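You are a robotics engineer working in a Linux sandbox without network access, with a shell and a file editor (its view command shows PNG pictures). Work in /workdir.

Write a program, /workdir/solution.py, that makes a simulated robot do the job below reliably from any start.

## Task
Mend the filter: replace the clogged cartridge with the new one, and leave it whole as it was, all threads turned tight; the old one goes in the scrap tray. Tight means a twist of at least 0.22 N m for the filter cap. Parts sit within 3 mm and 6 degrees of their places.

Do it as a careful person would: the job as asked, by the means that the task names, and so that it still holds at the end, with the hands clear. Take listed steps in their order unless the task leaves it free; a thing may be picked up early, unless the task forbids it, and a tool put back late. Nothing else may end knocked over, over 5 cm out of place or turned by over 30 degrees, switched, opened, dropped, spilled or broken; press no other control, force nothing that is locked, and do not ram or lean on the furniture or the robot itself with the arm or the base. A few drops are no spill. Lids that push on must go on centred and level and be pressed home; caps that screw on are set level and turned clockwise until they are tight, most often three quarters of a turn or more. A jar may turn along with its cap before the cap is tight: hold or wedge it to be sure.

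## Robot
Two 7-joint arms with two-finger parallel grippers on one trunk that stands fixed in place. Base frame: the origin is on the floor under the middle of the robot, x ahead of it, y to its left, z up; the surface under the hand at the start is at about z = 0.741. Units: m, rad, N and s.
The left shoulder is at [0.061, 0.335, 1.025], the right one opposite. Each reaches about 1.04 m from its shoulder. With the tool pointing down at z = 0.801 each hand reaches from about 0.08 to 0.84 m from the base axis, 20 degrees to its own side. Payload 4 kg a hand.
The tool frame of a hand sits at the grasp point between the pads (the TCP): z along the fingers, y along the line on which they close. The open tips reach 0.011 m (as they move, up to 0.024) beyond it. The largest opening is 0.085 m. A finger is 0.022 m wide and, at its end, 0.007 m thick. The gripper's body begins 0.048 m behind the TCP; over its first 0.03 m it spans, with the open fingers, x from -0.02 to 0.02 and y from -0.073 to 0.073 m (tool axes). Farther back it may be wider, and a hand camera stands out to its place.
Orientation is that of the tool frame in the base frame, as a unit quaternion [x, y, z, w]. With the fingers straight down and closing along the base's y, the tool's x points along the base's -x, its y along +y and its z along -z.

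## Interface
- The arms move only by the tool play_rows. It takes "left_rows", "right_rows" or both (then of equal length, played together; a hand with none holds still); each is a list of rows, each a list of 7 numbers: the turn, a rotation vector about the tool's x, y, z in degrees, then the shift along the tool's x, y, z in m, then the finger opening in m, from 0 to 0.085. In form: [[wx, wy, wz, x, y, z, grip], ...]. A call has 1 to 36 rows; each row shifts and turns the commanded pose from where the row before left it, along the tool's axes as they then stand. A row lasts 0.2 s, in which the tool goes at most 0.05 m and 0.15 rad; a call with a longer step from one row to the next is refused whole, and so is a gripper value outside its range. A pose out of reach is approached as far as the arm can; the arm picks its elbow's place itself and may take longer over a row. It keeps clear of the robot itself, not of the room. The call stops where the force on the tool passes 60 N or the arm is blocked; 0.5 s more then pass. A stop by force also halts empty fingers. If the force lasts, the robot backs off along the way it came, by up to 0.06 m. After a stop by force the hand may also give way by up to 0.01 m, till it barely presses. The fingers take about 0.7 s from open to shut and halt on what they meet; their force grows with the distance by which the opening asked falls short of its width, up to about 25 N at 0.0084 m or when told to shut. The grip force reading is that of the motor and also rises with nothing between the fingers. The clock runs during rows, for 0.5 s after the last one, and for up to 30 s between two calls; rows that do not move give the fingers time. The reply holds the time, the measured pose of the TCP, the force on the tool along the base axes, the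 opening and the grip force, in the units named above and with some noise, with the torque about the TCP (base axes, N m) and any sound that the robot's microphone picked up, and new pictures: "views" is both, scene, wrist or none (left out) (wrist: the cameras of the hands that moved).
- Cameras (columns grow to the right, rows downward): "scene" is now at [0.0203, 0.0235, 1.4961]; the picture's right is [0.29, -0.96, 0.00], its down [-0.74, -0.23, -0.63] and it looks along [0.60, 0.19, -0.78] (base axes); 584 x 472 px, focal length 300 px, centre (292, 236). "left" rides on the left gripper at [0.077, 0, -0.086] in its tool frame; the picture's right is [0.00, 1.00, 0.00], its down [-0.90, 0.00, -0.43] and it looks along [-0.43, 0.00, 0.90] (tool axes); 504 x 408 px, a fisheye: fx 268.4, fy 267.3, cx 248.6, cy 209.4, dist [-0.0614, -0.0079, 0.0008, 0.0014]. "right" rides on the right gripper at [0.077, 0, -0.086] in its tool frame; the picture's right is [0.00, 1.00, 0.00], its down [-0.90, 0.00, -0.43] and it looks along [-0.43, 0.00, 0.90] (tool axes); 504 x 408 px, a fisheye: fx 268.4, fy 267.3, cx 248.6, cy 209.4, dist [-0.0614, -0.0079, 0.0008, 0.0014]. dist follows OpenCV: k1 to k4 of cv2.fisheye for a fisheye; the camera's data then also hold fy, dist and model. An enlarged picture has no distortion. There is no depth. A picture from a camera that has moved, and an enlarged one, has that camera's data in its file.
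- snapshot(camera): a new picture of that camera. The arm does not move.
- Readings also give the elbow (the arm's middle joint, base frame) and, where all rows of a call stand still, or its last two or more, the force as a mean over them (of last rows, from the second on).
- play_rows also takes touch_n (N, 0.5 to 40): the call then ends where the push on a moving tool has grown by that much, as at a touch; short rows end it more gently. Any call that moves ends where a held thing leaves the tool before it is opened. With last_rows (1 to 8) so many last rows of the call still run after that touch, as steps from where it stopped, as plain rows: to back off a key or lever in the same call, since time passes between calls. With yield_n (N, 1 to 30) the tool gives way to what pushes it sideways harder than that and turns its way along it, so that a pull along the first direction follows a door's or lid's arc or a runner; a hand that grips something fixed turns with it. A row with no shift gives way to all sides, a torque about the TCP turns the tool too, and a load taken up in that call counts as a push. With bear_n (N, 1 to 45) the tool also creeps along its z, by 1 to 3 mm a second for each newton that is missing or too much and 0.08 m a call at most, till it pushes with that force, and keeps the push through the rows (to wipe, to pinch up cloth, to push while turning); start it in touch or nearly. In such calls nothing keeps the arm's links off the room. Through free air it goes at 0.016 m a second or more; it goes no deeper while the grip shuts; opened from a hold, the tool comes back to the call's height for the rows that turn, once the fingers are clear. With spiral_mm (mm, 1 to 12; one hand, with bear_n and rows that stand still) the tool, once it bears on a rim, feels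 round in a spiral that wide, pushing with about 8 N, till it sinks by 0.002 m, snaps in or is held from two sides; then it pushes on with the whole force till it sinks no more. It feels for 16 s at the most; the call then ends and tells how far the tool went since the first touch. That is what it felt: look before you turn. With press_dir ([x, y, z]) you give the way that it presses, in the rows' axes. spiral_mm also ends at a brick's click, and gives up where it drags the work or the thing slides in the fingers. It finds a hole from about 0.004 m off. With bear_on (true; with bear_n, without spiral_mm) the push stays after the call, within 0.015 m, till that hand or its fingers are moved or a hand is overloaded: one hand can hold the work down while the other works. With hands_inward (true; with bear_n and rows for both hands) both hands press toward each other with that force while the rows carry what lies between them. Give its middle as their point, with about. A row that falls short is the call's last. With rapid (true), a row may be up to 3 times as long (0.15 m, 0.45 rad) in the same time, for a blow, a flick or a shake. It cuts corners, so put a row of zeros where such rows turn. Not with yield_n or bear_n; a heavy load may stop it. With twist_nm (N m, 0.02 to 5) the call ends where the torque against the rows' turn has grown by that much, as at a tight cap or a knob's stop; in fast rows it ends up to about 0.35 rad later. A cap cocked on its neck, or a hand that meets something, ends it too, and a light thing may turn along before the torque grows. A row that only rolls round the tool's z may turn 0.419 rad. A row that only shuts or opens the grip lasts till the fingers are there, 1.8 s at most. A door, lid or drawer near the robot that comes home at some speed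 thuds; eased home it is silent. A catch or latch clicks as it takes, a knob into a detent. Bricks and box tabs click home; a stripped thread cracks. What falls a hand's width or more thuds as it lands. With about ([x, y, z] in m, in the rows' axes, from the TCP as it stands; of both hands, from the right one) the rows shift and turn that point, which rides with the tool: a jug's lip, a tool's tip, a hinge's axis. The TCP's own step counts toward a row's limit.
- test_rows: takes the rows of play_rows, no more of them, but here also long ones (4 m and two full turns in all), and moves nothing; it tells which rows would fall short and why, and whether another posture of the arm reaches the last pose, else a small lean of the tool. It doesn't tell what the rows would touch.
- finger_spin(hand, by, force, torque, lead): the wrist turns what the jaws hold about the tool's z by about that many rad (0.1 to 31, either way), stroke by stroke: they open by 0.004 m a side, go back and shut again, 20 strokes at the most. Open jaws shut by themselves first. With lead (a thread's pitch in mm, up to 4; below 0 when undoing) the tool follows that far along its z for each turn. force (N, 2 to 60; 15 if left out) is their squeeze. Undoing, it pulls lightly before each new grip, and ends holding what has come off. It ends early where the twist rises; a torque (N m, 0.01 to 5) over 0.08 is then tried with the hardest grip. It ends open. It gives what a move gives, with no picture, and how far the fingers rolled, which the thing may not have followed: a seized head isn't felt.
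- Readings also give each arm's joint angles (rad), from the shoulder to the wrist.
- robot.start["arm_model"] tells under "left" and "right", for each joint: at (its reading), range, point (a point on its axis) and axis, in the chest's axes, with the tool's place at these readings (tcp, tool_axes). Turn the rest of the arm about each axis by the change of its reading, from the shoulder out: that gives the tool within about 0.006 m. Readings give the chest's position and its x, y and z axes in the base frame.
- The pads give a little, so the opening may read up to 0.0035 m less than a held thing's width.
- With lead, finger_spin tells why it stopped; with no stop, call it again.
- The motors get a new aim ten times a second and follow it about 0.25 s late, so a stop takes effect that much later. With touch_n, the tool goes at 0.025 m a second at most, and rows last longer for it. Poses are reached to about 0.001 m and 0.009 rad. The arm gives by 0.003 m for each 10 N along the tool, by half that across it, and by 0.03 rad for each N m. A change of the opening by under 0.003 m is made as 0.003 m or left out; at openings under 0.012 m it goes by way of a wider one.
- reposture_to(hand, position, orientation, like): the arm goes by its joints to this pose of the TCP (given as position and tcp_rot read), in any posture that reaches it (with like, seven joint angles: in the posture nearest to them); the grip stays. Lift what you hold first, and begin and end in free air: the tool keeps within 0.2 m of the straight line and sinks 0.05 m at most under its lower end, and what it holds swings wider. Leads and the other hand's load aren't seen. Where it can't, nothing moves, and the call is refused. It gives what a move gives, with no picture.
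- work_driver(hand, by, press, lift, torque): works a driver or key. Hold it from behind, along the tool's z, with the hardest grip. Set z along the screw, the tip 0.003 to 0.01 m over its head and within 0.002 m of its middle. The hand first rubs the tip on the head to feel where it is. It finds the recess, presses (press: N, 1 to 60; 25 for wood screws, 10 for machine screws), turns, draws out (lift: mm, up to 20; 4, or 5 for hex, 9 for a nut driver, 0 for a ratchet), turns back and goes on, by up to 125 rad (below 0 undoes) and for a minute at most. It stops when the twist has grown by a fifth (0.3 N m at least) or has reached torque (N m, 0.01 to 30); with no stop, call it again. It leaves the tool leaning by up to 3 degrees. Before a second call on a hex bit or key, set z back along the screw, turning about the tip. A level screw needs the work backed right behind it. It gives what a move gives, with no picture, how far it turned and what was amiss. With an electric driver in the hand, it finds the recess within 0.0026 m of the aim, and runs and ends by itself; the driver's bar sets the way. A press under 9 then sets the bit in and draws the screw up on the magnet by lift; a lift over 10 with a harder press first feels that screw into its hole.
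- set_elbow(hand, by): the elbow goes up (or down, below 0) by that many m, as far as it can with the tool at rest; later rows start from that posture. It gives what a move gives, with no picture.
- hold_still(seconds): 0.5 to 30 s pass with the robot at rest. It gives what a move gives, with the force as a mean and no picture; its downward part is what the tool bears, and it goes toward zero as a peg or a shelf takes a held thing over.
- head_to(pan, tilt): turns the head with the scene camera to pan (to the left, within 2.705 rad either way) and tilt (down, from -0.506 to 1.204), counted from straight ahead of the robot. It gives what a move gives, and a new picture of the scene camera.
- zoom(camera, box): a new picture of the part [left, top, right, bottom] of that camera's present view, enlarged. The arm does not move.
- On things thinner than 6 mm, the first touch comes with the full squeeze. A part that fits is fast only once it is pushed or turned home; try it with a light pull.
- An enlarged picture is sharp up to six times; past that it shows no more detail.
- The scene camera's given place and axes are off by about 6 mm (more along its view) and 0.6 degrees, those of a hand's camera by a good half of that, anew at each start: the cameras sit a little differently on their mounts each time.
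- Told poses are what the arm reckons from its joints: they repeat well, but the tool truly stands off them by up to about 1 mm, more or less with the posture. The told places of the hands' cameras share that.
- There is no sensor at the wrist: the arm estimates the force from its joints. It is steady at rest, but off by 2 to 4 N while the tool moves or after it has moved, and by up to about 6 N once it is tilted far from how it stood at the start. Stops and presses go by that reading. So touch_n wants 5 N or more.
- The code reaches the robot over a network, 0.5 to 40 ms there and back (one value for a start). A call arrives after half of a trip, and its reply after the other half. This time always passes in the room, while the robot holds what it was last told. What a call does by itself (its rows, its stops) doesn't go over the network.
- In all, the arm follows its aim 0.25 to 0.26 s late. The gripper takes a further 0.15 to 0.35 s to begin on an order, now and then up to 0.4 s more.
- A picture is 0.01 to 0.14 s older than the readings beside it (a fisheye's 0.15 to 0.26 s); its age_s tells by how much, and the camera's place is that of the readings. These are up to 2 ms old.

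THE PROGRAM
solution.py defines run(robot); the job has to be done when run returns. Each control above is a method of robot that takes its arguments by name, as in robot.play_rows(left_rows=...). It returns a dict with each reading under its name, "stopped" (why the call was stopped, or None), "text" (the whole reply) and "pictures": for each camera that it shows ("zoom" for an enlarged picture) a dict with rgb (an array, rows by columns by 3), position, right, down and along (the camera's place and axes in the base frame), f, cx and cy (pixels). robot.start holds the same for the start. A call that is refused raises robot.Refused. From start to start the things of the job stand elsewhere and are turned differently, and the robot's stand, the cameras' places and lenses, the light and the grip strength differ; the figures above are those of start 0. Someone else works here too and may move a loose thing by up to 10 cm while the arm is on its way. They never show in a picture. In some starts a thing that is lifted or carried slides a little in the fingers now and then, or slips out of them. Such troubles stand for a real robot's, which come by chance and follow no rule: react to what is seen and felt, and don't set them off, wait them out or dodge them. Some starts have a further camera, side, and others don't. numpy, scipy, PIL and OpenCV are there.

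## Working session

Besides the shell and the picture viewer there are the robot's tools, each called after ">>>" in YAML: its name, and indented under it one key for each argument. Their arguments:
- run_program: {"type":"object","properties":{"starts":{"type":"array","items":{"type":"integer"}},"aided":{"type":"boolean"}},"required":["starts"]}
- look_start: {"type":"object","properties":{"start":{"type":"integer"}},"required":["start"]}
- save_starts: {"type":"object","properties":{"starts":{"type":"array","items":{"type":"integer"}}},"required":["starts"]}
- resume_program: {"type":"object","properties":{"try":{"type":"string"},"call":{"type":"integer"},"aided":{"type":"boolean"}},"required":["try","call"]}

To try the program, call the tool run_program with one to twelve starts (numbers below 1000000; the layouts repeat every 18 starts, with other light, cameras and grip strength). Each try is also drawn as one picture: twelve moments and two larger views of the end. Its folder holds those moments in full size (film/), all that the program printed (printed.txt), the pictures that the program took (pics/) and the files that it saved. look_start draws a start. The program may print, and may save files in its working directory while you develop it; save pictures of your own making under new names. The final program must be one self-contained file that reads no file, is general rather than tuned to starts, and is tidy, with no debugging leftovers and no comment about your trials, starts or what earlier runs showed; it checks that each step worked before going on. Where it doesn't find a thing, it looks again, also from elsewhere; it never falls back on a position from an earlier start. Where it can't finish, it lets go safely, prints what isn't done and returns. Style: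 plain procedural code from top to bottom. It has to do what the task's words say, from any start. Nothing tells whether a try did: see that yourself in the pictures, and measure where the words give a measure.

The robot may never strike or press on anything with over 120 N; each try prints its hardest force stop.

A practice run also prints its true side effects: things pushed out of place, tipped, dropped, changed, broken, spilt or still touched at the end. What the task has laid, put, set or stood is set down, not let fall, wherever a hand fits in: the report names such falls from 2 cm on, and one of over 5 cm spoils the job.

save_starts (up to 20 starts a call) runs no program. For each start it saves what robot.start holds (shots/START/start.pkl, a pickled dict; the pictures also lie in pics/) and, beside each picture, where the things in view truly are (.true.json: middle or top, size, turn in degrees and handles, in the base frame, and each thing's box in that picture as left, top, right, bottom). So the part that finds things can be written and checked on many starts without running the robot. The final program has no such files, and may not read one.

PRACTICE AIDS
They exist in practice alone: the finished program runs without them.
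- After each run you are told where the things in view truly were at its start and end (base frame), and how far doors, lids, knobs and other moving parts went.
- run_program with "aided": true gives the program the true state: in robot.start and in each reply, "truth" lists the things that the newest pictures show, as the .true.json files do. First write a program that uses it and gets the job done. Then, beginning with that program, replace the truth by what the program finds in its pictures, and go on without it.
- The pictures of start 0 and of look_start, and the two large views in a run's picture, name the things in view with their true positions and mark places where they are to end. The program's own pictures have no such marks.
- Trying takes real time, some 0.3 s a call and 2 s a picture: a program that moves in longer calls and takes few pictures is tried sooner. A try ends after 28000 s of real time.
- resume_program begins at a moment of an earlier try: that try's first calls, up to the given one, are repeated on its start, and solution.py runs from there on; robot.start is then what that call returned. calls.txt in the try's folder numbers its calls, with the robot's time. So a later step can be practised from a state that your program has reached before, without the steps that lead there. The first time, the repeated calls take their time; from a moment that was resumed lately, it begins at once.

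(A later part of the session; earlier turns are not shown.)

```bash
cd /workdir/dev && cat p2.py
```

```text
def cap_hull(view, top):
    """How far the blue patch at the cap's top reaches in each direction of the picture."""
    spot = tuple(map(float, project(view, top)))
    patches = [c for c in contours(tinted(view, (0.2, *BLUE[1:]))) if cv2.contourArea(c) > 1500]
    if not patches:
        raise Trouble("the cap is not in sight")
    patch = max(patches, key=lambda c: cv2.pointPolygonTest(cv2.convexHull(c), spot, True))
    return (patch[:, 0] @ circle(48).T[:2]).max(0) + 0.5


def hull_misfit(view, hull, top):
    """By how many mm an upright cap with its top at that place overshoots the hull."""
    rings = [top + circle(96) * radius - UP * depth for radius, depth in ((0.027, 0), (0.0288, 0.0024), (0.0288, 0.0195))]
    reach = (project(view, np.concatenate(rings)) @ circle(48).T[:2]).max(0)
    return (reach - hull) * 1000 * np.linalg.norm(top - view.eye) / view.focal[0]


def fit_cap_top(view, guess):
    hull = cap_hull(view, guess)
    fit = least_squares(lambda top: hull_misfit(view, hull, top), guess, loss="soft_l1", f_scale=0.3, x_scale=1e-3)
    if np.abs(fit.fun).mean() > 0.6:
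        raise Trouble("the cap does not stand level")
    return fit.x


def find_rectangle(views, tint, middle, size):
    """The level rectangle of that tint which is nearest to the size: its centre, axes and half sides."""
    ground = middle + grid(0.4, 0.002)
    mask = np.max([sample(tinted(view, tint), project(view, ground)) for view in views], 0)
    boxes = [cv2.minAreaRect(c) for c in contours(cv2.blur(mask, (5, 5)) - 0.3)]
    misfits = [np.abs(np.sort(box[1]) * 0.002 / size - 1).max() for box in boxes]
    if not boxes or min(misfits) > 0.2:
        return None
    centre, sides, angle = boxes[np.argmin(misfits)]
    quarters = round(angle / 90)
    return SimpleNamespace(centre=ground[round(centre[1]), round(centre[0])], half=np.roll(sides, quarters) * 0.001,
                           axes=Rotation.from_euler("z", angle - 90 * quarters, degrees=True).as_matrix())


# ---------------------------------------------------------------- the arm

def bearing(vector):
    return np.degrees(np.arctan2(vector[1], vector[0]))


def outward(s, place):
    """The heading at which the wrist is in the middle of its range."""
    return bearing(place - s.shoulder)


def roll_of(s, place, heading):
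    return (heading - outward(s, place) + 180) % 360 - 180


def tool_axes(heading, tilt, lean=0.0):
    """The tool frame with its camera toward the heading and the fingers tilted that way from straight down."""
    return Rotation.from_euler("ZYX", [heading, -tilt, lean], degrees=True).as_matrix() * [1, -1, -1]


def reading(s, name):
    return np.array(s.reply[f"{s.hand}_{name}"], float)


def pose(s):
    """The tool's place, heading, tilt and lean."""
    axes = Rotation.from_quat(reading(s, "tcp_rot")).as_matrix() * [1, -1, -1]
    heading, pitch, lean = Rotation.from_matrix(axes).as_euler("ZYX", degrees=True)
    return reading(s, "position"), heading, -pitch, lean


def headroom(s, place, heading, tilt):
    """How much higher the arm could hold the tool there; below zero it is out of reach."""
    wrist = place - WRIST_TO_TCP * tool_axes(heading, tilt)[:, 2] - s.shoulder
    spare = ARM_REACH ** 2 - wrist[0] ** 2 - wrist[1] ** 2
    return np.sqrt(spare) - wrist[2] if spare > min(wrist[2], 0) ** 2 else -1.0


def rows_between(s, start, place, heading, tilt, step=0.03, turn=7.0):
    """Rows along a straight line, each making up for the rounding of those before it."""
    first = np.array([outward(s, start[0]) + roll_of(s, start[0], start[1]), *start[2:]])
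    change = np.array([outward(s, place) + roll_of(s, place, heading), tilt, 0.0]) - first
    count = int(max(np.linalg.norm(place - start[0]) / step, np.linalg.norm(change) / turn)) + 1
    here, axes, rows = start[0], tool_axes(*first), []
    for share in np.arange(1, count + 1) / count:
        shift = np.round((start[0] + share * (place - start[0]) - here) @ axes, 4)
        spin = np.round(Rotation.from_matrix(axes.T @ tool_axes(*first + share * change)).as_rotvec(degrees=True), 1)
        here, axes = here + axes @ shift, axes @ Rotation.from_rotvec(spin, degrees=True).as_matrix()
        rows.append([*spin, *shift])
    return rows


def play(s, rows, **options):
    """Play rows at the present opening; tell whether the touch or twist asked for ended them."""
    for first in range(0, len(rows), 36):
        chunk = [[*map(float, row), s.opening] for row in rows[first:first + 36]]
        s.reply = s.robot.play_rows(**{s.hand + "_rows": chunk}, **options)
        stopped = s.reply["stopped"]
        if s.load and ("left the tool" in str(stopped) or reading(s, "grip_width") < s.load.radius):
            lost, s.load = s.load, None
            lost.centre = None
            raise Trouble(f"the {lost.name} slipped out of the fingers")
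        if stopped and "asked" not in stopped:
            raise Trouble(stopped)
        if stopped:
            return True
    return False


def wait(s, rows=2, **options):
    play(s, np.zeros((rows, 6)), **options)


def set_fingers(s, opening):
    s.opening = float(opening)
    wait(s)


def move(s, place, heading, tilt, step=0.03, **options):
    """Go straight to a pose; tell whether a touch ended the move."""
    for _ in range(3):
        if play(s, rows_between(s, pose(s), place, heading, tilt, step), **options):
            return True
        here, *angles = pose(s)
        if np.linalg.norm(here - place) < 0.005 and np.abs(tool_axes(*angles) - tool_axes(heading, tilt)).max() < 0.06:
            return False
        if np.linalg.norm(reading(s, "wrist_force")) > 10:
            break
    raise Trouble("the arm did not get to its place")


def shift(s, rise, step=0.015, **options):
    """Move the commanded pose straight up, or down, by that much."""
    count = int(abs(rise) / step) + 1
    return play(s, [[0, 0, 0, *(tool_axes(*pose(s)[1:])[2] * rise / count)]] * count, **options)


def overhead(s, place, heading, tilt):
    """The point over a place at which the hand and its load clear the filter."""
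    height = s.board + ROD_TIP + (s.load.length + 0.022 if s.load else 0.075 if s.doubt else 0.045)
    return place + UP * max(min(height - place[2], headroom(s, place, heading, tilt)), 0)


def rise(s):
    here, heading, tilt, _ = pose(s)
    above = overhead(s, here, heading, tilt)
    if above[2] > here[2] + 0.003:
        move(s, above, heading, tilt, 0.015)


def travel(s, place, heading, tilt):
    """Go up, across and down to a pose."""
    step = 0.02 if s.load else 0.04
    rise(s)
    above = overhead(s, place, heading, tilt)
    move(s, above, heading, tilt, step)
    if above[2] > place[2]:
        move(s, place, heading, tilt, 0.02)


def can_reach(s, place, heading, tilt):
    above = overhead(s, place, heading, tilt)
    rows = (rows_between(s, pose(s), above, heading, tilt, 0.08, 15.0)
            + rows_between(s, (above, heading, tilt, 0.0), place, heading, tilt, 0.08))
    reply = s.robot.test_rows(**{s.hand + "_rows": [[*map(float, row), s.opening] for row in rows]})
    return "every row is in reach" in reply["text"]


def take_posture(s):
    """Bring the elbow up and the wrist to the middle of its range, well above the work."""
    here = reading(s, "position")
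    place = s.shoulder + 0.42 * unit((here - s.shoulder) * FLAT) + UP * 0.05
    heading = outward(s, place)
    s.reply = s.robot.reposture_to(
        hand=s.hand, position=place.tolist(), orientation=Rotation.from_matrix(tool_axes(heading, 0)).as_quat().tolist(),
        like=[float(-np.sign(s.shoulder[1]) * np.radians(heading)), 0.3, 0.0, 1.4, 0.0, 1.44, 0.0])


# ---------------------------------------------------------------- finding things

def on_filter(s, part):
    """Where the middle of a part is when it has been set on the filter."""
    return s.seat.centre + UP * (part.foot + part.length / 2)


def half_height(part, axes):
    """How far the lowest point of a part lies under its middle."""
    return part.length / 2 * np.abs(axes[..., 2]) + part.radius * np.hypot(axes[..., 0], axes[..., 1])


def hand_view(s, picture):
    return remount(make_view(picture, s.balance), s.mount_error)


def look(s):
    wait(s, views="wrist")
    pictures = s.reply["pictures"] if s.hand in s.reply["pictures"] else s.robot.snapshot(camera=s.hand)["pictures"]
    return hand_view(s, pictures[s.hand])


def zoom(s, camera, view, point, reach):
    """An enlarged picture of what lies within reach of a point."""
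    half = min(reach * view.focal[0] / np.linalg.norm(point - view.eye), 190)
    u, v = np.clip(project(view, point), half, np.array(view.image.shape[1::-1]) - half)
    return s.robot.zoom(camera=camera, box=[int(u - half), int(v - half), int(u + half), int(v + half)])["pictures"]["zoom"]


def look_closely(s, point, reach=0.06):
    return hand_view(s, zoom(s, s.hand, look(s), point, reach))


def stand_over(s, point, height, back):
    """Hold the hand at a height above the board, set back from a point so that the camera is over it."""
    way = (point - s.shoulder) * FLAT
    place = s.shoulder * FLAT + UP * (s.board + height) + unit(way) * max(np.linalg.norm(way) - back, 0.28)
    tilt, s.opening = (pose(s)[2], 0.0) if s.load else (20, 0.085)
    while headroom(s, place, bearing(way), tilt) < 0.02:
        place = place - 0.01 * unit(way)
    travel(s, place, bearing(way), tilt)


def survey(s, point, offsets):
    """Pictures from high up of the places at these offsets from a point."""
    views = []
    for offset in offsets:
        stray = s.random.uniform(-1, 1, 3) * min(s.doubt * 0.01, 0.04)
        stand_over(s, point + [*offset, 0] + stray, 0.25, 0.07)
        views.append(look(s))
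    return views


def spot_filter(s):
    """Places of blue caps over brass that the head camera shows, the nearest first."""
    view = make_view(s.robot.head_to(pan=s.pan, tilt=0.95)["pictures"]["scene"])
    level = s.board + CAP_TOP - 0.01
    view = make_view(zoom(s, "scene", view, view.eye + view.axes[:, 2], 0.5))
    brass = tinted(view, (-3.0, -0.7, 0.1, 1.0))
    places = []
    for patch in contours(tinted(view, BLUE)):
        left, top, width, height = cv2.boundingRect(patch)
        ray = view.axes @ [*(np.array([left + width / 2, top + height / 2]) - view.middle) / view.focal, 1]
        depth = (level - view.eye[2]) / ray[2]
        place = view.eye + depth * ray
        body = place + circle(24) * 0.036 + UP * (s.board + SEAT - 0.005 - level)
        if 0.04 < width * depth / view.focal[0] < 0.08 and sample(brass, project(view, body[None])).mean() > 0.25:
            places.append(place + UP * 0.01)
    return sorted(places, key=lambda place: place[0])


def likeness(s, views, part, centres, axes, grain):
    """The match of each pose, weighted by tint; over the brass a clear part has none of its own."""
    over_brass = part.clear & (np.linalg.norm((centres - s.seat.centre) * FLAT, axis=1) < 0.03)
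    return match(views, part, centres, axes, grain) * (0.3 + 0.4 * over_brass + tint_share(views, part, centres, axes))


def guess_poses(s, views, part, margin):
    """The poses of a part, on the filter, the board or a margin round it, that fit the pictures best."""
    count = 400000
    axes = unit(s.random.normal(size=(count, 3)))
    axes[::4] = UP
    axes[1::4] = unit(axes[1::4] * FLAT)
    axes[2::16] = -UP
    spread = s.random.uniform(-1, 1, (count, 3))
    centres = s.plate.centre + (spread * [*(s.plate.half + margin), 0]) @ s.plate.axes.T
    centres[::5] = s.seat.centre + UP * 0.03 + spread[::5] * [0.04, 0.04, 0.06]
    centres[0] = s.seat.centre + UP * part.foot
    centres[:, 2] += half_height(part, axes)
    votes = [sample(cv2.blur(tinted(view, part.tint), (21, 21)), project(view, centres.reshape(400, -1, 3)))
             for view in views]
    keep = (np.mean(votes, 0).ravel() > 0.3) | (part.clear & (np.arange(count) % 25 == 0))
    keep &= (centres - s.plate.centre) @ s.plate.axes[:, 0] < s.plate.half[0]
    centres, axes = centres[keep][:30000], axes[keep][:30000]
    if not len(centres):
        return []
    scores = likeness(s, views, part, centres, axes, 0.003)
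    guesses = []
    while len(guesses) < 10 and scores.max() > 0.05:
        close = np.linalg.norm(centres - centres[scores.argmax()], axis=1) < 0.03
        best = np.argsort(-scores * close)[:min(12, close.sum())]
        centre, axis, _ = refine(views, part, centres[best], axes[best], np.eye(3), np.eye(3), [0.003, 0.0015])
        guesses.append((likeness(s, views, part, centre[None], axis[None], 0.0015)[0], centre, axis))
        scores[close] = 0
    return [guess[1:] for guess in sorted(guesses, key=lambda guess: -guess[0])[:3] if guess[0] > 0.12]


def end_match(views, part, centre, axis, end):
    """How well the rings of one end of a part alone fit the pictures."""
    alone = SimpleNamespace(**{**vars(part), "rings": [ring for ring in part.rings if ring[2] == end], "wall": (0, 0)})
    return match(views, alone, centre[None], axis[None], 0.0003)[0]


def hover(s, top):
    """Bring the camera over a point, with the open fingers clear above it."""
    place = top + UP * 0.05
    heading = outward(s, place)
    tilt = next((tilt for tilt in (15, 25, 35) if headroom(s, place, heading, tilt) > 0.03), 45)
    s.opening = 0.085
    travel(s, place, heading, tilt)


def fit_upright(s, view, part):
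    """Measure a part that stands near its last known place; tell whether it is there."""
    shifts = [[1, 0, 0], [0, 1, 0]] + ([] if part is s.seat else [2 * unit(part.centre - view.eye)])
    if part is s.cap:
        try:
            centre = fit_cap_top(view, part.centre + UP * part.length / 2) - UP * part.length / 2
        except Trouble:
            return False
        upturned = refine([view], part, centre + UP * 0.003, -UP, shifts, [], [0.001, 0.0005, 0.00025])[0]
        if np.linalg.norm(centre - part.centre) > 0.025 or end_match([view], part, upturned, -UP, -1) > 0.33:
            return False
    else:
        seeds = part.centre + grid(0.016, 0.0006).reshape(-1, 3)
        centre = seeds[match([view], part, seeds, np.tile(UP, (len(seeds), 1)), 0.0005).argmax()]
        centre = refine([view], part, centre, UP, shifts, [], [0.0005, 0.00025])[0]
        if end_match([view], part, centre, UP, 1) < 0.27:
            return False
        if part.tint in (BROWN, WHITE) and tint_share([view], part, centre[None], UP[None])[0] < 0.4:
            return False
    part.centre, part.axis = centre, UP
    return True


def inspect_upright(s, part):
    hover(s, part.centre + UP * part.length / 2)
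    return fit_upright(s, look_closely(s, part.centre + UP * part.length / 4), part)


def fit_any_pose(views, part, centre, axis):
    """Fit a part from a rough pose, either way up: its middle, its axis and the match."""
    middle = centre + axis * sum(part.wall) / 2
    return max((refine(views, part, middle - way * sum(part.wall) / 2, way, np.eye(3), np.eye(3),
                       [0.003, 0.002, 0.001, 0.0005]) for way in (axis, -axis)), key=lambda fit: fit[2])


def inspect_all_round(s, part, centre, axis):
    """Measure a part in any pose from three sides; tell whether it is there."""
    views = []
    for offset in circle(3) * 0.065:
        stand_over(s, centre + offset, max(0.18, centre[2] - s.board + 0.11), 0.055)
        views.append(look_closely(s, centre, 0.075))
    centre, axis, score = fit_any_pose(views, part, centre, axis)
    if score < (0.28 if part.clear else 0.34):
        return False
    if part.reversible and axis[2] < 0:
        axis = -axis
    part.centre, part.axis = centre, UP if axis[2] > 0.993 else axis
    return part.axis is not UP or inspect_upright(s, part) or score > 0.4


def follow_filter(s, views):
    """Notice if the filter's brass body has been pushed elsewhere on the board."""
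    ground = s.plate.centre + grid(0.15, 0.002) @ s.plate.axes.T
    brass = np.max([sample(tinted(view, BRASS), project(view, ground + UP * 0.03)) for view in views], 0)
    share = cv2.blur(brass, (31, 61), borderType=cv2.BORDER_CONSTANT)
    place = ground.reshape(-1, 3)[share.argmax()] + UP * SEAT
    if share.max() > 0.25 and np.linalg.norm(place - s.seat.centre) > 0.014:
        s.seat.centre = place


def locate(s, part):
    """Measure where a part is: first at its last known place, then all over the board, then beside it."""
    if part.centre is not None and part.axis is UP and inspect_upright(s, part):
        return
    if part.centre is not None and part.axis is not UP and inspect_all_round(s, part, part.centre, part.axis):
        return
    for margin, offsets in ((0.0, [(0.0, 0.11), (-0.12, 0.0), (0.0, -0.11)]),
                            (0.15, [(-0.08, -0.24), (0.05, 0.0), (-0.08, 0.24)])):
        views = survey(s, s.seat.centre, offsets)
        follow_filter(s, views)
        if any(inspect_all_round(s, part, *guess) for guess in guess_poses(s, views, part, margin)):
            return
    part.centre = None
    raise Trouble(f"the {part.name} is nowhere to be seen")


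def locate_seat(s):
    """Measure the filter's axis by its gasket, and return the picture."""
    for _ in range(2):
        hover(s, s.seat.centre + UP * (ROD_TIP - SEAT - 0.005))
        view = look_closely(s, s.seat.centre + UP * 0.05)
        if fit_upright(s, view, s.seat):
            return view
        follow_filter(s, survey(s, s.seat.centre, [(-0.04, 0.05), (0.02, -0.05)]))
    raise Trouble("the filter's seat is nowhere to be seen")


def locate_tray(s):
    """Measure the scrap tray: first at its last known place, then from all round the filter."""
    level = s.seat.centre + UP * (TRAY_RIM - SEAT)
    points = [s.tray.centre] if s.tray else []
    for point in points + [level + [x, y, 0] for x, y in ((0, -0.15), (-0.1, -0.2), (-0.12, 0), (0, 0.15))]:
        tray = find_rectangle(survey(s, point, [(0, 0)]), RED, level, (0.095, 0.115))
        if tray:
            s.tray = tray
            return
    raise Trouble("the scrap tray is nowhere to be seen")
```

```bash
cd /workdir/dev && cat p3.py; cat mk.sh; cat hooks.py; cat h_drop.py h_x.py; cat ed.py
```

```text
# ---------------------------------------------------------------- room to work

def outside(excess):
    """The distance from a box, below zero within it, from how far a point passes each pair of its sides."""
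    return np.linalg.norm(np.maximum(excess, 0), axis=-1) + np.minimum(excess.max(-1), 0)


def gaps(s, points, part):
    """The distance from each point to the nearest thing on the board, other than this part."""
    height = points[:, 2] - s.board
    body = np.abs((points - s.seat.centre) @ s.plate.axes + UP * SEAT)
    tray = outside(np.abs((points - s.tray.centre) @ s.tray.axes[:, :2]) - s.tray.half)
    ahead = (points - s.plate.centre) @ s.plate.axes[:, 0]
    distances = [outside(body - half) for half in BODY_BOXES]
    distances.append(outside(np.stack([np.abs(tray) - 0.003, height - TRAY_RIM], -1)))
    distances.append(0.9 * (s.plate.half[0] - ahead) + 0.4 * height)
    for other in s.parts:
        if other is not part and other.centre is not None:
            along = (points - other.centre) @ other.axis
            across = np.linalg.norm(np.cross(points - other.centre, other.axis), axis=-1)
            distances.append(outside(np.stack([across - other.radius, np.abs(along) - other.length / 2], -1)))
    return np.min(distances, 0)


def opening_for(part):
    return 2 * part.radius + 0.02


def hand_gap(s, part, place, heading, tilt):
    """The room round the hand, taken as a set of balls, when it is opened for this part."""
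    half = opening_for(part) / 2
    finger = [(0.006, half + 0.004, 0.012, 0.006), (-0.006, half + 0.004, 0.012, 0.006), (0, half + 0.006, -0.008, 0.011),
              (0, half + 0.012, -0.03, 0.015), (0, 0.052, -0.062, 0.021)]
    balls = np.array(finger + [(x, -y, z, radius) for x, y, z, radius in finger]
                     + [(0, 0, -0.075, 0.027), (0, 0, -0.125, 0.045), (0, 0, -0.19, 0.048), (0, 0, -0.26, 0.048),
                        (0.08, 0, -0.1, 0.028)])
    points = place + balls[:, :3] @ tool_axes(heading, tilt).T
    return (gaps(s, points, part) - balls[:, 3]).min()


def choose(s, part, options):
    """Of (cost, place, heading, tilt), the cheapest pose that leaves the hand room and is in reach."""
    ranked = []
    for cost, place, heading, tilt in options:
        roll = abs(roll_of(s, place, heading))
        if roll < 150 and place[2] + headroom(s, place, heading, tilt) > s.board + ROD_TIP + part.length:
            cramped = max(0.008 - hand_gap(s, part, place, heading, tilt), 0)
            variety = s.random.uniform(0, min(4 * s.doubt, 12))
            ranked.append((cost + roll / 10 + (cramped * 2000) ** 2 + variety, place, heading, tilt))
    for option in sorted(ranked, key=lambda option: option[0])[:60]:
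        if can_reach(s, *option[1:]):
            return option[1:]
    raise Trouble(f"the hand finds no way to handle the {part.name}")


def free_spots(s, part):
    """Places on the board with room all round, the best first."""
    local = grid(0.2, 0.01).reshape(-1, 3)
    spots = s.plate.centre + local @ s.plate.axes.T
    margin = (s.plate.half - np.abs(local[:, :2])).min(1)
    merit = (np.minimum(gaps(s, spots + UP * 0.015, part), 0.08) + 0.6 * np.minimum(margin, 0.08)
             - 0.1 * np.linalg.norm(spots - s.seat.centre, axis=1) - 0.05 * np.linalg.norm(spots - s.shoulder, axis=1))
    merit[margin < 0.04] = -1
    for _ in range(3):
        best = spots[merit.argmax()]
        merit[np.linalg.norm(spots - best, axis=1) < 0.05] = -1
        yield best


# ---------------------------------------------------------------- handling parts

def slant_in_hand(part, axis, heading, tilt):
    """The tilt of the tool at which a part that is gripped this way stands upright."""
    x, _, z = axis @ tool_axes(heading, tilt)
    slant = np.degrees(np.arctan2(x, -z))
    return (slant + 90) % 180 - 90 if part.reversible else slant


def can_stand(slant):
    return -38 < slant < 58


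def note_load(s, part):
    """Check that the fingers have the part, and note how it sits between them."""
    if abs(reading(s, "grip_width") - 2 * part.radius) > 0.005:
        part.centre = None
        raise Trouble(f"the fingers did not get hold of the {part.name}")
    here, heading, tilt, _ = pose(s)
    s.offset = (part.centre - here) @ tool_axes(heading, tilt) * [1, 0, 1]
    s.slant = slant_in_hand(part, part.axis, heading, tilt)
    s.load = part


def grips(s, part):
    """Ways to close the fingers across a part, each with a cost."""
    if abs(part.axis[2]) > 0.98:
        headings = outward(s, part.centre) + np.arange(-120, 121, 15)
    else:
        headings = bearing(part.axis) + np.array([0, 180])
    ground = max(part.centre[2] - half_height(part, part.axis), s.board - 0.001)
    for heading, tilt, aside, shallow in product(headings, range(-35, 56, 5), (0, -0.007, 0.007), (False, True)):
        _, across, fingers = tool_axes(heading, tilt).T
        along = np.sign(part.axis @ fingers) if shallow else part.axis @ fingers
        place = part.centre - part.axis * part.grip_height * along - fingers * part.grip_depth + across * aside
        place[2] = max(place[2], ground + 0.002 - 0.021 * fingers[2] + 0.011 * np.hypot(*fingers[:2]))
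        slant = slant_in_hand(part, part.axis, heading, tilt)
        if can_stand(slant) or can_stand(slant - 90 * np.sign(slant)):
            cost = abs(slant - 15) + 20 * (not can_stand(slant)) + 2000 * abs(aside) + 20 * shallow
            yield cost, place + UP * 0.008 * shallow, heading, tilt


def drag_clear(s, part):
    """Draw a part that leaves the fingers no room toward open space, between the fingertips."""
    here, heading, tilt, _ = pose(s)
    line = part.centre + part.axis * np.linspace(-0.3, 0.3, 5)[:, None] * part.length

    def room(way):
        return (gaps(s, line + way / 2, part).min() + gaps(s, line + way, part).min()
                - 0.2 * np.linalg.norm(part.centre + way - s.plate.centre))

    way = max(circle(16) * 0.03, key=room)
    set_fingers(s, 0)
    part.centre = None
    move(s, here + way, heading, tilt, 0.005, touch_n=10)


def pick(s, part):
    """Find a part and close the fingers across it."""
    locate(s, part)
    place, heading, tilt = choose(s, part, grips(s, part))
    s.opening = opening_for(part)
    travel(s, place + UP * 0.055, heading, tilt)
    if move(s, place, heading, tilt, 0.005, touch_n=7):
        shift(s, 0.003)
        if reading(s, "position")[2] > place[2] + 0.007:
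            if reading(s, "position")[2] < part.centre[2] + half_height(part, part.axis) + 0.019:
                drag_clear(s, part)
            raise Trouble(f"the hand met something on its way to the {part.name}")
    set_fingers(s, 0)
    note_load(s, part)


def lower(s, place, heading, tilt):
    """Lower the hand until something bears it; return how far above the place that is."""
    for _ in range(6):
        if not move(s, place - UP * 0.03, heading, tilt, 0.003, touch_n=6):
            break
        touched = reading(s, "position")[2]
        shift(s, -0.002)
        pressed = reading(s, "position")[2]
        if touched - pressed < 0.001:
            shift(s, 0.0025)
            return pressed - place[2]
    return reading(s, "position")[2] - place[2]


def let_go(s):
    part, s.load = s.load, None
    here, heading, tilt, _ = pose(s)
    part.centre = here + tool_axes(heading, tilt) @ s.offset
    part.axis = UP if abs(tilt - s.slant) < 10 else -tool_axes(heading, tilt - s.slant)[:, 2]
    set_fingers(s, opening_for(part))
    rise(s)


def put(s, spots, entry=0.0):
    """Set the load down on one of the spots, upright if the grip allows; entry is the height of what it must pass."""
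    part = s.load
    upright = can_stand(s.slant)
    tilt = s.slant if upright else s.slant - 90 * np.sign(s.slant)
    options = []
    for rank, spot in enumerate(spots):
        centre = spot + UP * (part.length / 2 if upright else part.radius)
        for roll in range(-135, 136, 15) if upright else (-105, -90, -75, 75, 90, 105):
            heading = outward(s, spot) + roll
            options.append((10 * rank, centre - tool_axes(heading, tilt) @ s.offset, heading, tilt))
    rise(s)
    place, heading, tilt = choose(s, part, options)
    travel(s, place + UP * (entry + 0.018), heading, tilt)
    if not -0.027 < lower(s, place, heading, tilt) < 0.018:
        raise Trouble(f"the {part.name} does not go down in its place")
    let_go(s)


def pick_upright(s, part):
    """Pick a part up from above; if it has fallen over or leaves no room for that, first stand it on a free spot."""
    for _ in range(5):
        pick(s, part)
        if part.axis is UP and -3 < s.slant < 33:
            return
        put(s, free_spots(s, part))
    raise Trouble(f"the {part.name} does not stand upright")


def calm_down(s, trouble):
    """After a step that has not worked, set down what is held and get the hand clear."""
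    print("Trying again:", trouble)
    s.doubt += 1
    wait(s, 8)
    if s.load:
        put(s, free_spots(s, s.load))
    set_fingers(s, s.opening or min(reading(s, "grip_width") + 0.012, 0.085))
    rise(s)
    take_posture(s)


def persist(s, step, *arguments):
    """Do a step, and again if it has not worked."""
    s.doubt = 0
    failure = None
    for _ in range(10):
        try:
            if failure:
                calm_down(s, failure)
            return step(s, *arguments)
        except (Trouble, s.robot.Refused) as trouble:
            failure = trouble
    raise Trouble(str(failure))


# ---------------------------------------------------------------- the cap's thread

def grip_cap(s, roll):
    """Close the fingers on the cap, upright on the filter's axis, with the wrist rolled that far."""
    place = s.seat.centre + UP * (CAP_TOP - SEAT + 0.0025)
    heading = outward(s, place) + roll
    here, present, _, _ = pose(s)
    set_fingers(s, 0.074)
    if np.linalg.norm(here - place) < 0.01:
        play(s, [[0, 0, (roll_of(s, here, present) - roll) / 10, 0, 0, 0]] * 10)
        move(s, place, heading, 0)
    else:
        travel(s, place + UP * 0.024, heading, 0)
        if move(s, place, heading, 0, 0.005, touch_n=8):
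            raise Trouble("the hand met something on its way to the cap")
    set_fingers(s, 0)
    if abs(reading(s, "grip_width") - 2 * s.cap.radius) > 0.004:
        raise Trouble("the fingers did not get hold of the cap")


def thread_rows(angle, step):
    """Rows that turn the cap clockwise by an angle and follow its thread."""
    angles = np.linspace(0, angle, int(np.ceil(abs(angle) / step)) + 1)
    return [[0, 0, turn, 0, 0, lead] for turn, lead in zip(np.diff(angles), np.diff(np.round(angles / 360 * PITCH, 4)))]


def unscrew(s):
    """Turn the cap back until a light pull lifts it, and keep hold of it."""
    locate(s, s.cap)
    s.seat.centre = s.cap.centre * FLAT + UP * (s.board + SEAT)
    for _ in range(16):
        grip_cap(s, -90)
        play(s, thread_rows(-180, 20))
        height = reading(s, "position")[2]
        shift(s, 0.0028)
        if reading(s, "position")[2] - height > 0.0015 and not shift(s, 0.008, 0.002, touch_n=6):
            s.cap.centre = reading(s, "position") + UP * (THREAD_LENGTH - 0.0025 - s.cap.length / 2)
            s.screwed = False
            note_load(s, s.cap)
            return
    raise Trouble("the cap does not come off")


def feels_tight(s):
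    """Turn on in small steps; tell whether the twist gets far above tight, or stays above it as the pads slip."""
    twists = []
    for _ in range(14):
        play(s, thread_rows(2, 2))
        twists.append(reading(s, "torque")[2])
        if sum(twists[-2:]) / 2 > 2 * TIGHT_NM or sum(twists[-7:]) / 7 > 1.4 * TIGHT_NM:
            return True
    return False


def screw_on(s):
    """Turn the cap clockwise, half a turn at a time, until it is tight."""
    for _ in range(16):
        grip_cap(s, 90)
        growth = max(1.5 * TIGHT_NM - reading(s, "torque")[2], 0.1)
        if play(s, thread_rows(180, 5), twist_nm=float(growth)) and feels_tight(s):
            set_fingers(s, 0.074)
            return
    raise Trouble("the cap does not get tight")


def touch_cap(s, top):
    """Feel the height of the cap's top with the shut fingers."""
    heading = pose(s)[1]
    move(s, top + UP * min(0.033, headroom(s, top, heading, 0)), heading, 0)
    set_fingers(s, 0)
    height = lower(s, top + UP * FINGER_TIP, heading, 0)
    shift(s, 0.008)
    if abs(height) > 0.02:
        raise Trouble("the fingers did not find the cap")
    return top[2] + height


# ---------------------------------------------------------------- the steps of the job

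def clear_view(s):
    """Move both hands out to their sides."""
    for s.hand, side in (("left", 1), ("right", -1)):
        s.shoulder = np.array([0.06, 0.33 * side, 1.025])
        here, heading, tilt, _ = pose(s)
        count = 10
        step = (np.array([0.33, 0.48 * side, 1.08]) - here) @ tool_axes(heading, tilt) / count
        play(s, [[0, 0, 0, *step]] * count)


def find_filter(s):
    """Find the closed filter, choose the hand that is nearer to it and take the board's grey as neutral."""
    for s.pan in (0.0, 0.4, -0.4):
        for top in spot_filter(s):
            if s.seat.centre is None:
                s.hand, side = ("left", 1) if top[1] > -0.03 else ("right", -1)
                s.shoulder = np.array([0.06, 0.33 * side, 1.025])
                take_posture(s)
            s.seat.centre = top - UP * (CAP_TOP - SEAT)
            view = survey(s, top, [(0, 0)])[0]
            ground = top - UP * CAP_TOP + np.array([circle(90) * radius for radius in (0.1, 0.12, 0.14)])
            colours = sample(cv2.blur(view.rgb + np.float32(1), (5, 5)), project(view, ground)) + 1e-3
            s.balance = np.median(colours.mean(2, keepdims=True) / colours, (0, 1))
            try:
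                top = fit_cap_top(hand_view(s, zoom(s, s.hand, view, top, 0.065)), top)
            except Trouble:
                continue
            if abs(top[2] - s.board - CAP_TOP) < 0.035:
                return gauge_filter(s, top)
    raise Trouble("the filter is nowhere to be seen")


def gauge_filter(s, top):
    """View the cap from four sides and touch it: that gives its axis, the board's height and the camera's mounting."""
    heading = outward(s, top)
    views = []
    for height, roll, tilt in ((0.1, 0, 20), (0.03, 90, 0), (0.03, 0, 0), (0.03, -90, 0)):
        move(s, top + UP * min(height, headroom(s, top, heading, tilt)), heading + roll, tilt)
        views.append(remount(look_closely(s, top - UP * 0.005, 0.05), -s.mount_error))
    hulls = [cap_hull(view, top) for view in views]
    level = touch_cap(s, top)

    def misfit(x):
        return np.concatenate([hull_misfit(remount(view, x), hull, np.array([x[6], x[7], level]))
                               for view, hull in zip(views, hulls)] + [x[:3] * 200, x[3:6] * 100])

    fit = least_squares(misfit, [0] * 6 + [*top[:2]], loss="soft_l1", f_scale=0.3, x_scale=1e-3)
    if np.abs(fit.fun).mean() > 0.4:
        raise Trouble("the views of the cap do not agree")
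    s.mount_error = fit.x[:6]
    s.board = level - CAP_TOP
    s.seat.centre = np.array([*fit.x[6:], s.board + SEAT])
    for part in (s.old, s.bowl, s.cap):
        part.centre = on_filter(s, part)


def map_board(s):
    """Find the work board, the scrap tray and the new cartridge."""
    locate_tray(s)
    views = survey(s, s.seat.centre, [(-0.04, -0.08), (-0.1, 0.05), (0.0, 0.14)])
    s.plate = find_rectangle(views, GREY, s.seat.centre - UP * SEAT, (0.335, 0.42))
    if not s.plate:
        raise Trouble("the work board is nowhere to be seen")
    guesses = guess_poses(s, views, s.new, min(0.03 * s.doubt, 0.12))
    if not guesses:
        raise Trouble("the new cartridge is nowhere to be seen")
    s.new.centre = guesses[0][0] * FLAT + UP * (s.board + s.new.length / 2)


def set_aside(s, part):
    """Stand a part on a free spot of the board."""
    for _ in range(4):
        if part is s.cap and s.screwed:
            unscrew(s)
        else:
            pick(s, part)
        put(s, free_spots(s, part))
        if part.axis is UP:
            return
    raise Trouble(f"the {part.name} does not stand upright")


def in_tray(s, part):
    """Whether a part stands or lies on the tray's floor."""
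    locate(s, part)
    locate_tray(s)
    inside = np.abs((part.centre - s.tray.centre) @ s.tray.axes) < [*(s.tray.half - 0.015), 0.018]
    return inside.all() and (part.axis is UP or part.axis[2] < 0.1)


def scrap(s, part):
    pick_upright(s, part)
    locate_tray(s)
    put(s, [s.tray.centre + UP * (TRAY_FLOOR - TRAY_RIM)], TRAY_RIM)
    if not in_tray(s, part):
        raise Trouble(f"the {part.name} is not in the tray")


def keep_scrapped(s, part):
    if s.doubt or not in_tray(s, part):
        scrap(s, part)


def install(s, part):
    """Lower a part over the filter's rod and see that it sits home."""
    if s.doubt or part is s.new:
        locate_seat(s)
    pick_upright(s, part)
    put(s, [s.seat.centre + UP * part.foot], ROD_TIP - SEAT - part.foot)
    part.centre = on_filter(s, part)
    if not (inspect_upright(s, part) if part is s.cap else fit_upright(s, locate_seat(s), part)):
        raise Trouble(f"the {part.name} is not on the filter")
    if (np.abs(part.centre - on_filter(s, part)) > [0.0025, 0.0025, 0.004]).any():
        raise Trouble(f"the {part.name} does not sit home")


def close_filter(s):
    if s.doubt:
        locate(s, s.cap)
        if s.cap.centre[2] > s.seat.centre[2] + s.bowl.length:
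            set_aside(s, s.cap)
    install(s, s.cap)
    s.screwed = True
    screw_on(s)
    top = s.seat.centre + UP * (CAP_TOP - SEAT)
    if abs(touch_cap(s, top) - top[2]) > 0.0015:
        raise Trouble("the cap is tight but not home")


def stand_clear(s):
    """Set down whatever is still held where the hand is, and take the hand away."""
    if s.load:
        here, heading, tilt, _ = pose(s)
        lower(s, here * FLAT + UP * (s.board + 0.04), heading, tilt)
        let_go(s)
    set_fingers(s, 0.08)
    rise(s)
    take_posture(s)


def run(robot):
    s = SimpleNamespace(robot=robot, reply=robot.start, opening=0.085, load=None, screwed=True, board=0.75,
                        mount_error=np.zeros(6), balance=1.0, tray=None, random=np.random.default_rng(0))
    make_parts(s)
    steps = [("clear the view", clear_view), ("find the filter", find_filter), ("find the other things", map_board),
             ("take the cap off", set_aside, s.cap), ("take the bowl off", set_aside, s.bowl),
             ("put the clogged cartridge in the tray", scrap, s.old), ("put the new cartridge in", install, s.new),
             ("put the bowl back", install, s.bowl), ("screw the cap tight", close_filter),
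             ("see that the clogged cartridge is still in the tray", keep_scrapped, s.old)]
    try:
        while steps:
            persist(s, *steps[0][1:])
            steps.pop(0)
        print("The filter is mended.")
    except Trouble as trouble:
        print(f"Stopped because {trouble}. Not done:", ", ".join(step[0] for step in steps))
    try:
        persist(s, stand_clear)
    except Trouble as trouble:
        print(f"The hand is not clear because {trouble}.")
#!/bin/bash
# usage: mk.sh [extra files]  -> solution.py with hooks ; mk.sh clean -> final
cd /workdir/dev
cat p1.py p2.py p3.py > sol.py
if [ "$1" = clean ]; then cp sol.py ../solution.py; else cat sol.py hooks.py "$@" > ../solution.py; fi
python -m py_compile ../solution.py && wc -l ../solution.py


# ======== development hooks ========
import builtins as _b, pickle as _pk, traceback as _tb, time as _time
_LOG = open('log.txt', 'w'); _DATA = []; _H = dict(truth=None, s=None, depth=0, n=0, tag=[], T={})
_SHORT = {'filter cap': 'cap', 'filter bowl': 'bowl', 'clogged cartridge': 'old', 'new cartridge': 'new', 'scrap tray': 'tray', 'filter body': 'body'}
def _log(*a): _b.print('  ' * _H['depth'] + ' '.join(map(str, a)), file=_LOG, flush=True)
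_SAID = set()
def print(*a):
    m = ' '.join(map(str, a)).replace('Trying again: ', '')[:70]; _log('PRINT', *a)
    if m not in _SAID: _b.print('[%d]' % _H['n'], m); _SAID.add(m)
def _f(x):
    if isinstance(x, SimpleNamespace): return getattr(x, 'name', None) or ('rect%s%s' % (_f(x.centre), _f(x.half)) if hasattr(x, 'half') else '.')
    if isinstance(x, np.ndarray): return str(np.round(x, 4).tolist()) if x.size < 10 else '..'
    if isinstance(x, (list, tuple)): return '(' + ','.join(_f(i) for i in x[:6]) + ')'
    if isinstance(x, (float, np.floating)): return '%.4g' % x
    return str(x)[:30]
_LAST = {}
def _truth(commit=False):
    out = []
    for n, t in _H['T'].items():
        now = np.array([*t['centre'], t['tilt'] / 1000, t['yaw'] / 3000])
        if n in _SHORT and (n not in _LAST or np.abs(_LAST[n] - now).max() > 0.0009):
            out.append('%s%s t%s y%.0f' % (_SHORT[n], t['centre'], t['tilt'], t['yaw']))
            if commit: _LAST[n] = now
    return ' '.join(out)
class _Robot:
    def __init__(self, r): self.r = r; self.start = r.start; self.Refused = r.Refused
    def __getattr__(self, k):
        def call(**kw):
            _H['n'] += 1
            r = getattr(self.r, k)(**kw); s = _H['s']; h = getattr(s, 'hand', 'left')
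            if r.get('truth') and r.get('pictures'):
                _H['truth'] = r['truth']; _H['T'] = {t['name']: t for t in r['truth'] if 'centre' in t and 'tilt' in t}
                if k != 'zoom' and _truth(): _log('   TRUE', _truth(True))
            if k == 'test_rows':
                if 'every row' not in r['text']: _log('   test:', r['text'][:200].replace('\n', ' '))
            elif h + '_position' in r and k != 'zoom':
                x = [l[:110] for l in r['text'].split('\n') if not l.startswith(('left', 'right', 'chest', 'head', 'time')) and 'asked' not in l]
                _log('  #%d t%.1f' % (_H['n'], r['time_s']), r[h + '_position'], 'F', r[h + '_wrist_force'], 'Tz', r[h + '_torque'][2], 'w', r[h + '_grip_width'], 'STOP' if r['stopped'] else '', ('>> ' + str(x)) if x else '')
            for name, p in (r.get('pictures') or {}).items():
                if KEEP:
                    c = dict(p); c['rgb'] = cv2.imencode('.png', c['rgb'])[1]
                    _DATA.append(dict(tag='/'.join(_H['tag']), n=_H['n'], kind=name, cam=c, truth=r.get('truth'), state=_pk.loads(_pk.dumps({a: getattr(s, a, None) for a in ('mount_error', 'balance', 'board', 'plate', 'seat', 'tray', 'parts')}))))
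            return r
        return call
def _wrap(name):
    fn = globals()[name]
    def w(*a, **k):
        if a and hasattr(a[0], 'robot'): _H['s'] = a[0]
        args = ' '.join(_f(x) for x in a if not hasattr(x, 'robot'))
        _log('>', name, args[:70]); _H['depth'] += 1; _H['tag'].append(name + ''.join(':' + x.name.split()[0] for x in a if hasattr(x, 'rings')))
        try:
            if name in BEFORE: BEFORE[name](*a)
            r = fn(*a, **k)
        finally: _H['depth'] -= 1; _H['tag'].pop()
        parts = [x for x in a if hasattr(x, 'rings') and x.centre is not None]
        if r is not None or name.startswith(('locate', 'fit', 'put')): _log('<', name, '=', _f(r), *[x.name + _f(x.centre) + _f(np.round(x.axis, 2)) for x in parts])
        if name == 'gauge_filter': _log('< gauge', _f(a[0].seat.centre), _f(a[0].mount_error), _f(np.array(a[0].balance,float)))
        return r
    globals()[name] = w
KEEP = True; BEFORE = {}
for _n in 'spot_filter find_filter gauge_filter map_board find_rectangle guess_poses set_aside scrap install close_filter fit_on pick put lower choose locate locate_seat fit_upright end_match inspect_all_round fit_any_pose keep_scrapped drag_clear unscrew screw_on feels_tight calm_down touch_cap twist'.split():
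    if _n in globals(): _wrap(_n)
_run = run
def run(robot):
    try: _run(_Robot(robot))
    except Exception: _b.print(_tb.format_exc()[-120:]); _log(_tb.format_exc())
    finally:
        _b.print('calls', _H['n'], 'time', _H['s'].reply['time_s'], 'hand', _H['s'].hand, 'cpu %.0f' % _time.process_time())
        if KEEP: _pk.dump(_DATA, open('data.pkl', 'wb'))
_R = np.random.default_rng(); _DONE = {}; _PLAN = {}
_play = play
def play(s, rows, **options):
    key = (s.load.name, _H['tag'][0]) if s.load else None
    if key and _DONE.get(key, 0) < DROP_N and 'touch_n' not in options:
        if key not in _PLAN: _PLAN[key] = _R.uniform(0.01, 0.3) if _R.random() < DROP_P and (not DROP_ONLY or any(k in key[0] for k in DROP_ONLY)) else 9
        rows = list(rows); run_ = np.cumsum([np.linalg.norm(r[3:]) for r in rows])
        if run_[-1] > _PLAN[key]:
            k = int(np.searchsorted(run_, _PLAN[key])); _DONE[key] = _DONE.get(key, 0) + 1; del _PLAN[key]; w = 2 * s.load.radius + 0.004
            full = [[*map(float, r), 0.0 if i < k - 1 else w] for i, r in enumerate(rows[:k + 1])] + [[0] * 6 + [w]] * 6 + [[0] * 7] * 2
            s.reply = s.robot.play_rows(**{s.hand + '_rows': full[:36]})
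            _log('DROP', key, _f(reading(s, 'position') - s.seat.centre + UP * SEAT))
            return _play(s, [[0] * 6] + rows[k + 1:] * int(reading(s, 'grip_width') > 0.03), **options)
        _PLAN[key] -= run_[-1]
    return _play(s, rows, **options)
DROP_P = 0.8; DROP_ONLY = []
DROP_N = 1
DROP_P = 0.8; DROP_ONLY = []; DROP_N = 2
def sub(f,a,b):
    t=open(f).read()
    assert t.count(a)==1,(f,t.count(a),a[:70])
    open(f,'w').write(t.replace(a,b))
def fn(f,name,b):
    import re
    t=open(f).read()
    m=re.search(r'^def %s\(.*?(?=^\S|\Z)'%name,t[:],re.S|re.M) 
    i=t.index('def %s('%name); m=re.search(r'\n\n\n(?=\S)|\n*\Z',t[i:])
    j=i+m.start()
    open(f,'w').write(t[:i]+b.strip('\n')+t[j:] if b.strip() else t[:i]+t[j:].lstrip('\n'))
```

```bash
cd /workdir && ls; ls tries | tail -30; for d in tries/018* tries/019*; do f=$(find $d -name log.txt); [ -n "$f" ] && grep -n -A5 "> drag_clear" $f | cut -c1-170 | head -24 | sed "s|^|$(basename $d) |"; done | head -90
```

```text
__pycache__
dev
last.sh
mont.py
pics
runs
shots
show.py
solution.py
start0ls: cannot access 'tries': No such file or directory
find: ‘tries/018*’: No such file or directory
find: ‘tries/019*’: No such file or directory
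```

```bash
cd /workdir && for d in tries/019*start6 tries/019*start9; do f=$(find $d -name log.txt); echo $f; grep -n -E " w 0\.04[1-5]" $f | cut -c1-170 | head -4; done
```

```text
find: ‘tries/019*start6’: No such file or directory
find: ‘tries/019*start9’: No such file or directory
```

```bash
cd /workdir && for d in runs/018* runs/019*; do f=$(find $d -name log.txt); [ -n "$f" ] && grep -n -A3 "> drag_clear" $f | cut -c1-150 | head -20 | sed "s|^|$(basename $d) |"; done | head -60; df -h /workdir | tail -1
```

```text
019_start13 164:    > drag_clear cap
019_start13 165-        #129 t214.5 [0.5097, 0.0157, 0.7935] F [-0.5, -1.8, -0.7] Tz 0.03 w 0.0  
019_start13 166-        #130 t216.2 [0.4822, 0.0046, 0.7942] F [-0.1, -2.3, -0.2] Tz -0.11 w 0.0  
019_start13 167-> calm_down the hand met something on its 
019_start13 --
019_start13 806:    > drag_clear bowl
019_start13 807-        #543 t799.7 [0.6042, -0.0077, 0.8193] F [-7.8, -0.8, 3.0] Tz 0.14 w 0.0 STOP >> ['stopped in row 2 (left hand): the held thing left the to
019_start13 808-> calm_down stopped in row 2 (left hand): 
019_start13 809-  PRINT Trying again: stopped in row 2 (left hand): the held thing left the tool; the commanded pose is now the measured one
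019_start13 --
019_start13 891:    > drag_clear bowl
019_start13 892-        #609 t882.1 [0.6352, -0.0088, 0.8239] F [0.0, 0.9, -1.2] Tz 0.0 w 0.0393 STOP >> ['stopped in row 2 (left hand): the held thing left the t
019_start13 893-> calm_down stopped in row 2 (left hand): 
019_start13 894-  PRINT Trying again: stopped in row 2 (left hand): the held thing left the tool; the commanded pose is now the measured one
019_start13 --
019_start13 936:    > drag_clear bowl
019_start13 937-        #639 t925.8 [0.6377, -0.011, 0.8238] F [-8.1, 7.3, 17.1] Tz 0.19 w 0.0387  
019_start13 938-        #640 t926.9 [0.6378, -0.0109, 0.824] F [-3.8, 0.6, 1.7] Tz 0.04 w 0.0387 STOP 
019_start13 939-> calm_down the hand met something on its 
019_start13 --
019_start9 484:    > drag_clear clogged cartridge
019_start9 485-        #340 t553.8 [0.6394, 0.1512, 0.8142] F [-0.3, 0.3, -0.3] Tz 0.06 w 0.0388  
019_start9 486-        #341 t555.7 [0.6278, 0.1799, 0.8144] F [1.0, -1.8, -0.8] Tz 0.15 w 0.0388  
019_start9 487-> calm_down the hand met something on its 
/dev/vda        252G  4.8G   77G   6% /
```

```bash
cd /workdir && for d in runs/019*start6 runs/019*start9; do f=$(find $d -name log.txt); echo $f; grep -n -E " w 0\.04[1-5]" $f | cut -c1-170 | head -3; done; cat dev/ev.py
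```

```text
runs/019_start6/log.txt
385:      #273 t416.2 [0.629, -0.1338, 0.7942] F [0.9, 3.2, -1.8] Tz -0.81 w 0.0429  
387:      #274 t419.5 [0.6294, -0.1329, 0.991] F [1.4, 3.0, -4.0] Tz -0.78 w 0.0424  
390:      #276 t424.7 [0.508, -0.0742, 0.9916] F [0.4, 1.2, -2.3] Tz -0.1 w 0.0424  
runs/019_start9/log.txt
368:      #264 t436.6 [0.5915, -0.1556, 0.7816] F [-3.5, -2.7, 1.5] Tz 0.45 w 0.042  
370:      #265 t439.9 [0.5935, -0.154, 0.9767] F [-1.9, -0.3, -5.0] Tz 0.03 w 0.042  
373:      #267 t444.3 [0.6399, 0.1721, 0.9793] F [-0.9, -0.2, -0.9] Tz -0.07 w 0.042  
import sys,glob,re
# compact event list: drops, prints, true pose vs found pose
for r in sorted(glob.glob('/workdir/runs/%s*'%sys.argv[1])):
    print('==',r.split('/')[-1]); T={}; n=0; hot=False
    for l in open(r+'/log.txt'):
        l=l.strip()
        if l.startswith('#'): n=l.split()[0]
        if l.startswith('TRUE'):
            for m in re.finditer(r'(\w+)(\[.*?\]) t(\d+) y(-?\d+)',l): T[m[1]]=(eval(m[2]),int(m[3]),int(m[4]))
        if l.startswith('DROP'): print(' ',n,'DROP',l[l.index('['):])
        if l.startswith('PRINT'): print(' ',n,l[6:].replace('Trying again: ','')[:90]); hot=True
        if l.startswith('< fit_any_pose'):
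            m=re.search(r'\((\[.*?\]),(\[.*?\]),([-\d.e]+)\) (\w+)',l) or re.search(r'\((\[.*?\]),(\[.*?\]),([-\d.e]+)\)()',l)
            c,a=eval(m[1]),eval(m[2]); t=T.get(cur)
            import math
            b=T.get('body',([0,0,0],))[0]
            if t: print('     ',n,cur,'rel',[round((x-y)*1000) for x,y in zip(t[0],[b[0],b[1],b[2]-0.067])],'t%d'%t[1],'err',[round((x-y)*1000) for x,y in zip(c,t[0])],'t%.0f'%math.degrees(math.acos(max(-1,min(1,a[2])))),'sc',m[3][:4])
        if l.startswith('> fit_any_pose'):
            cur='old' if 'clogged' in l else 'new' if 'new' in l else 'bowl' if 'bowl' in l else 'cap'
```

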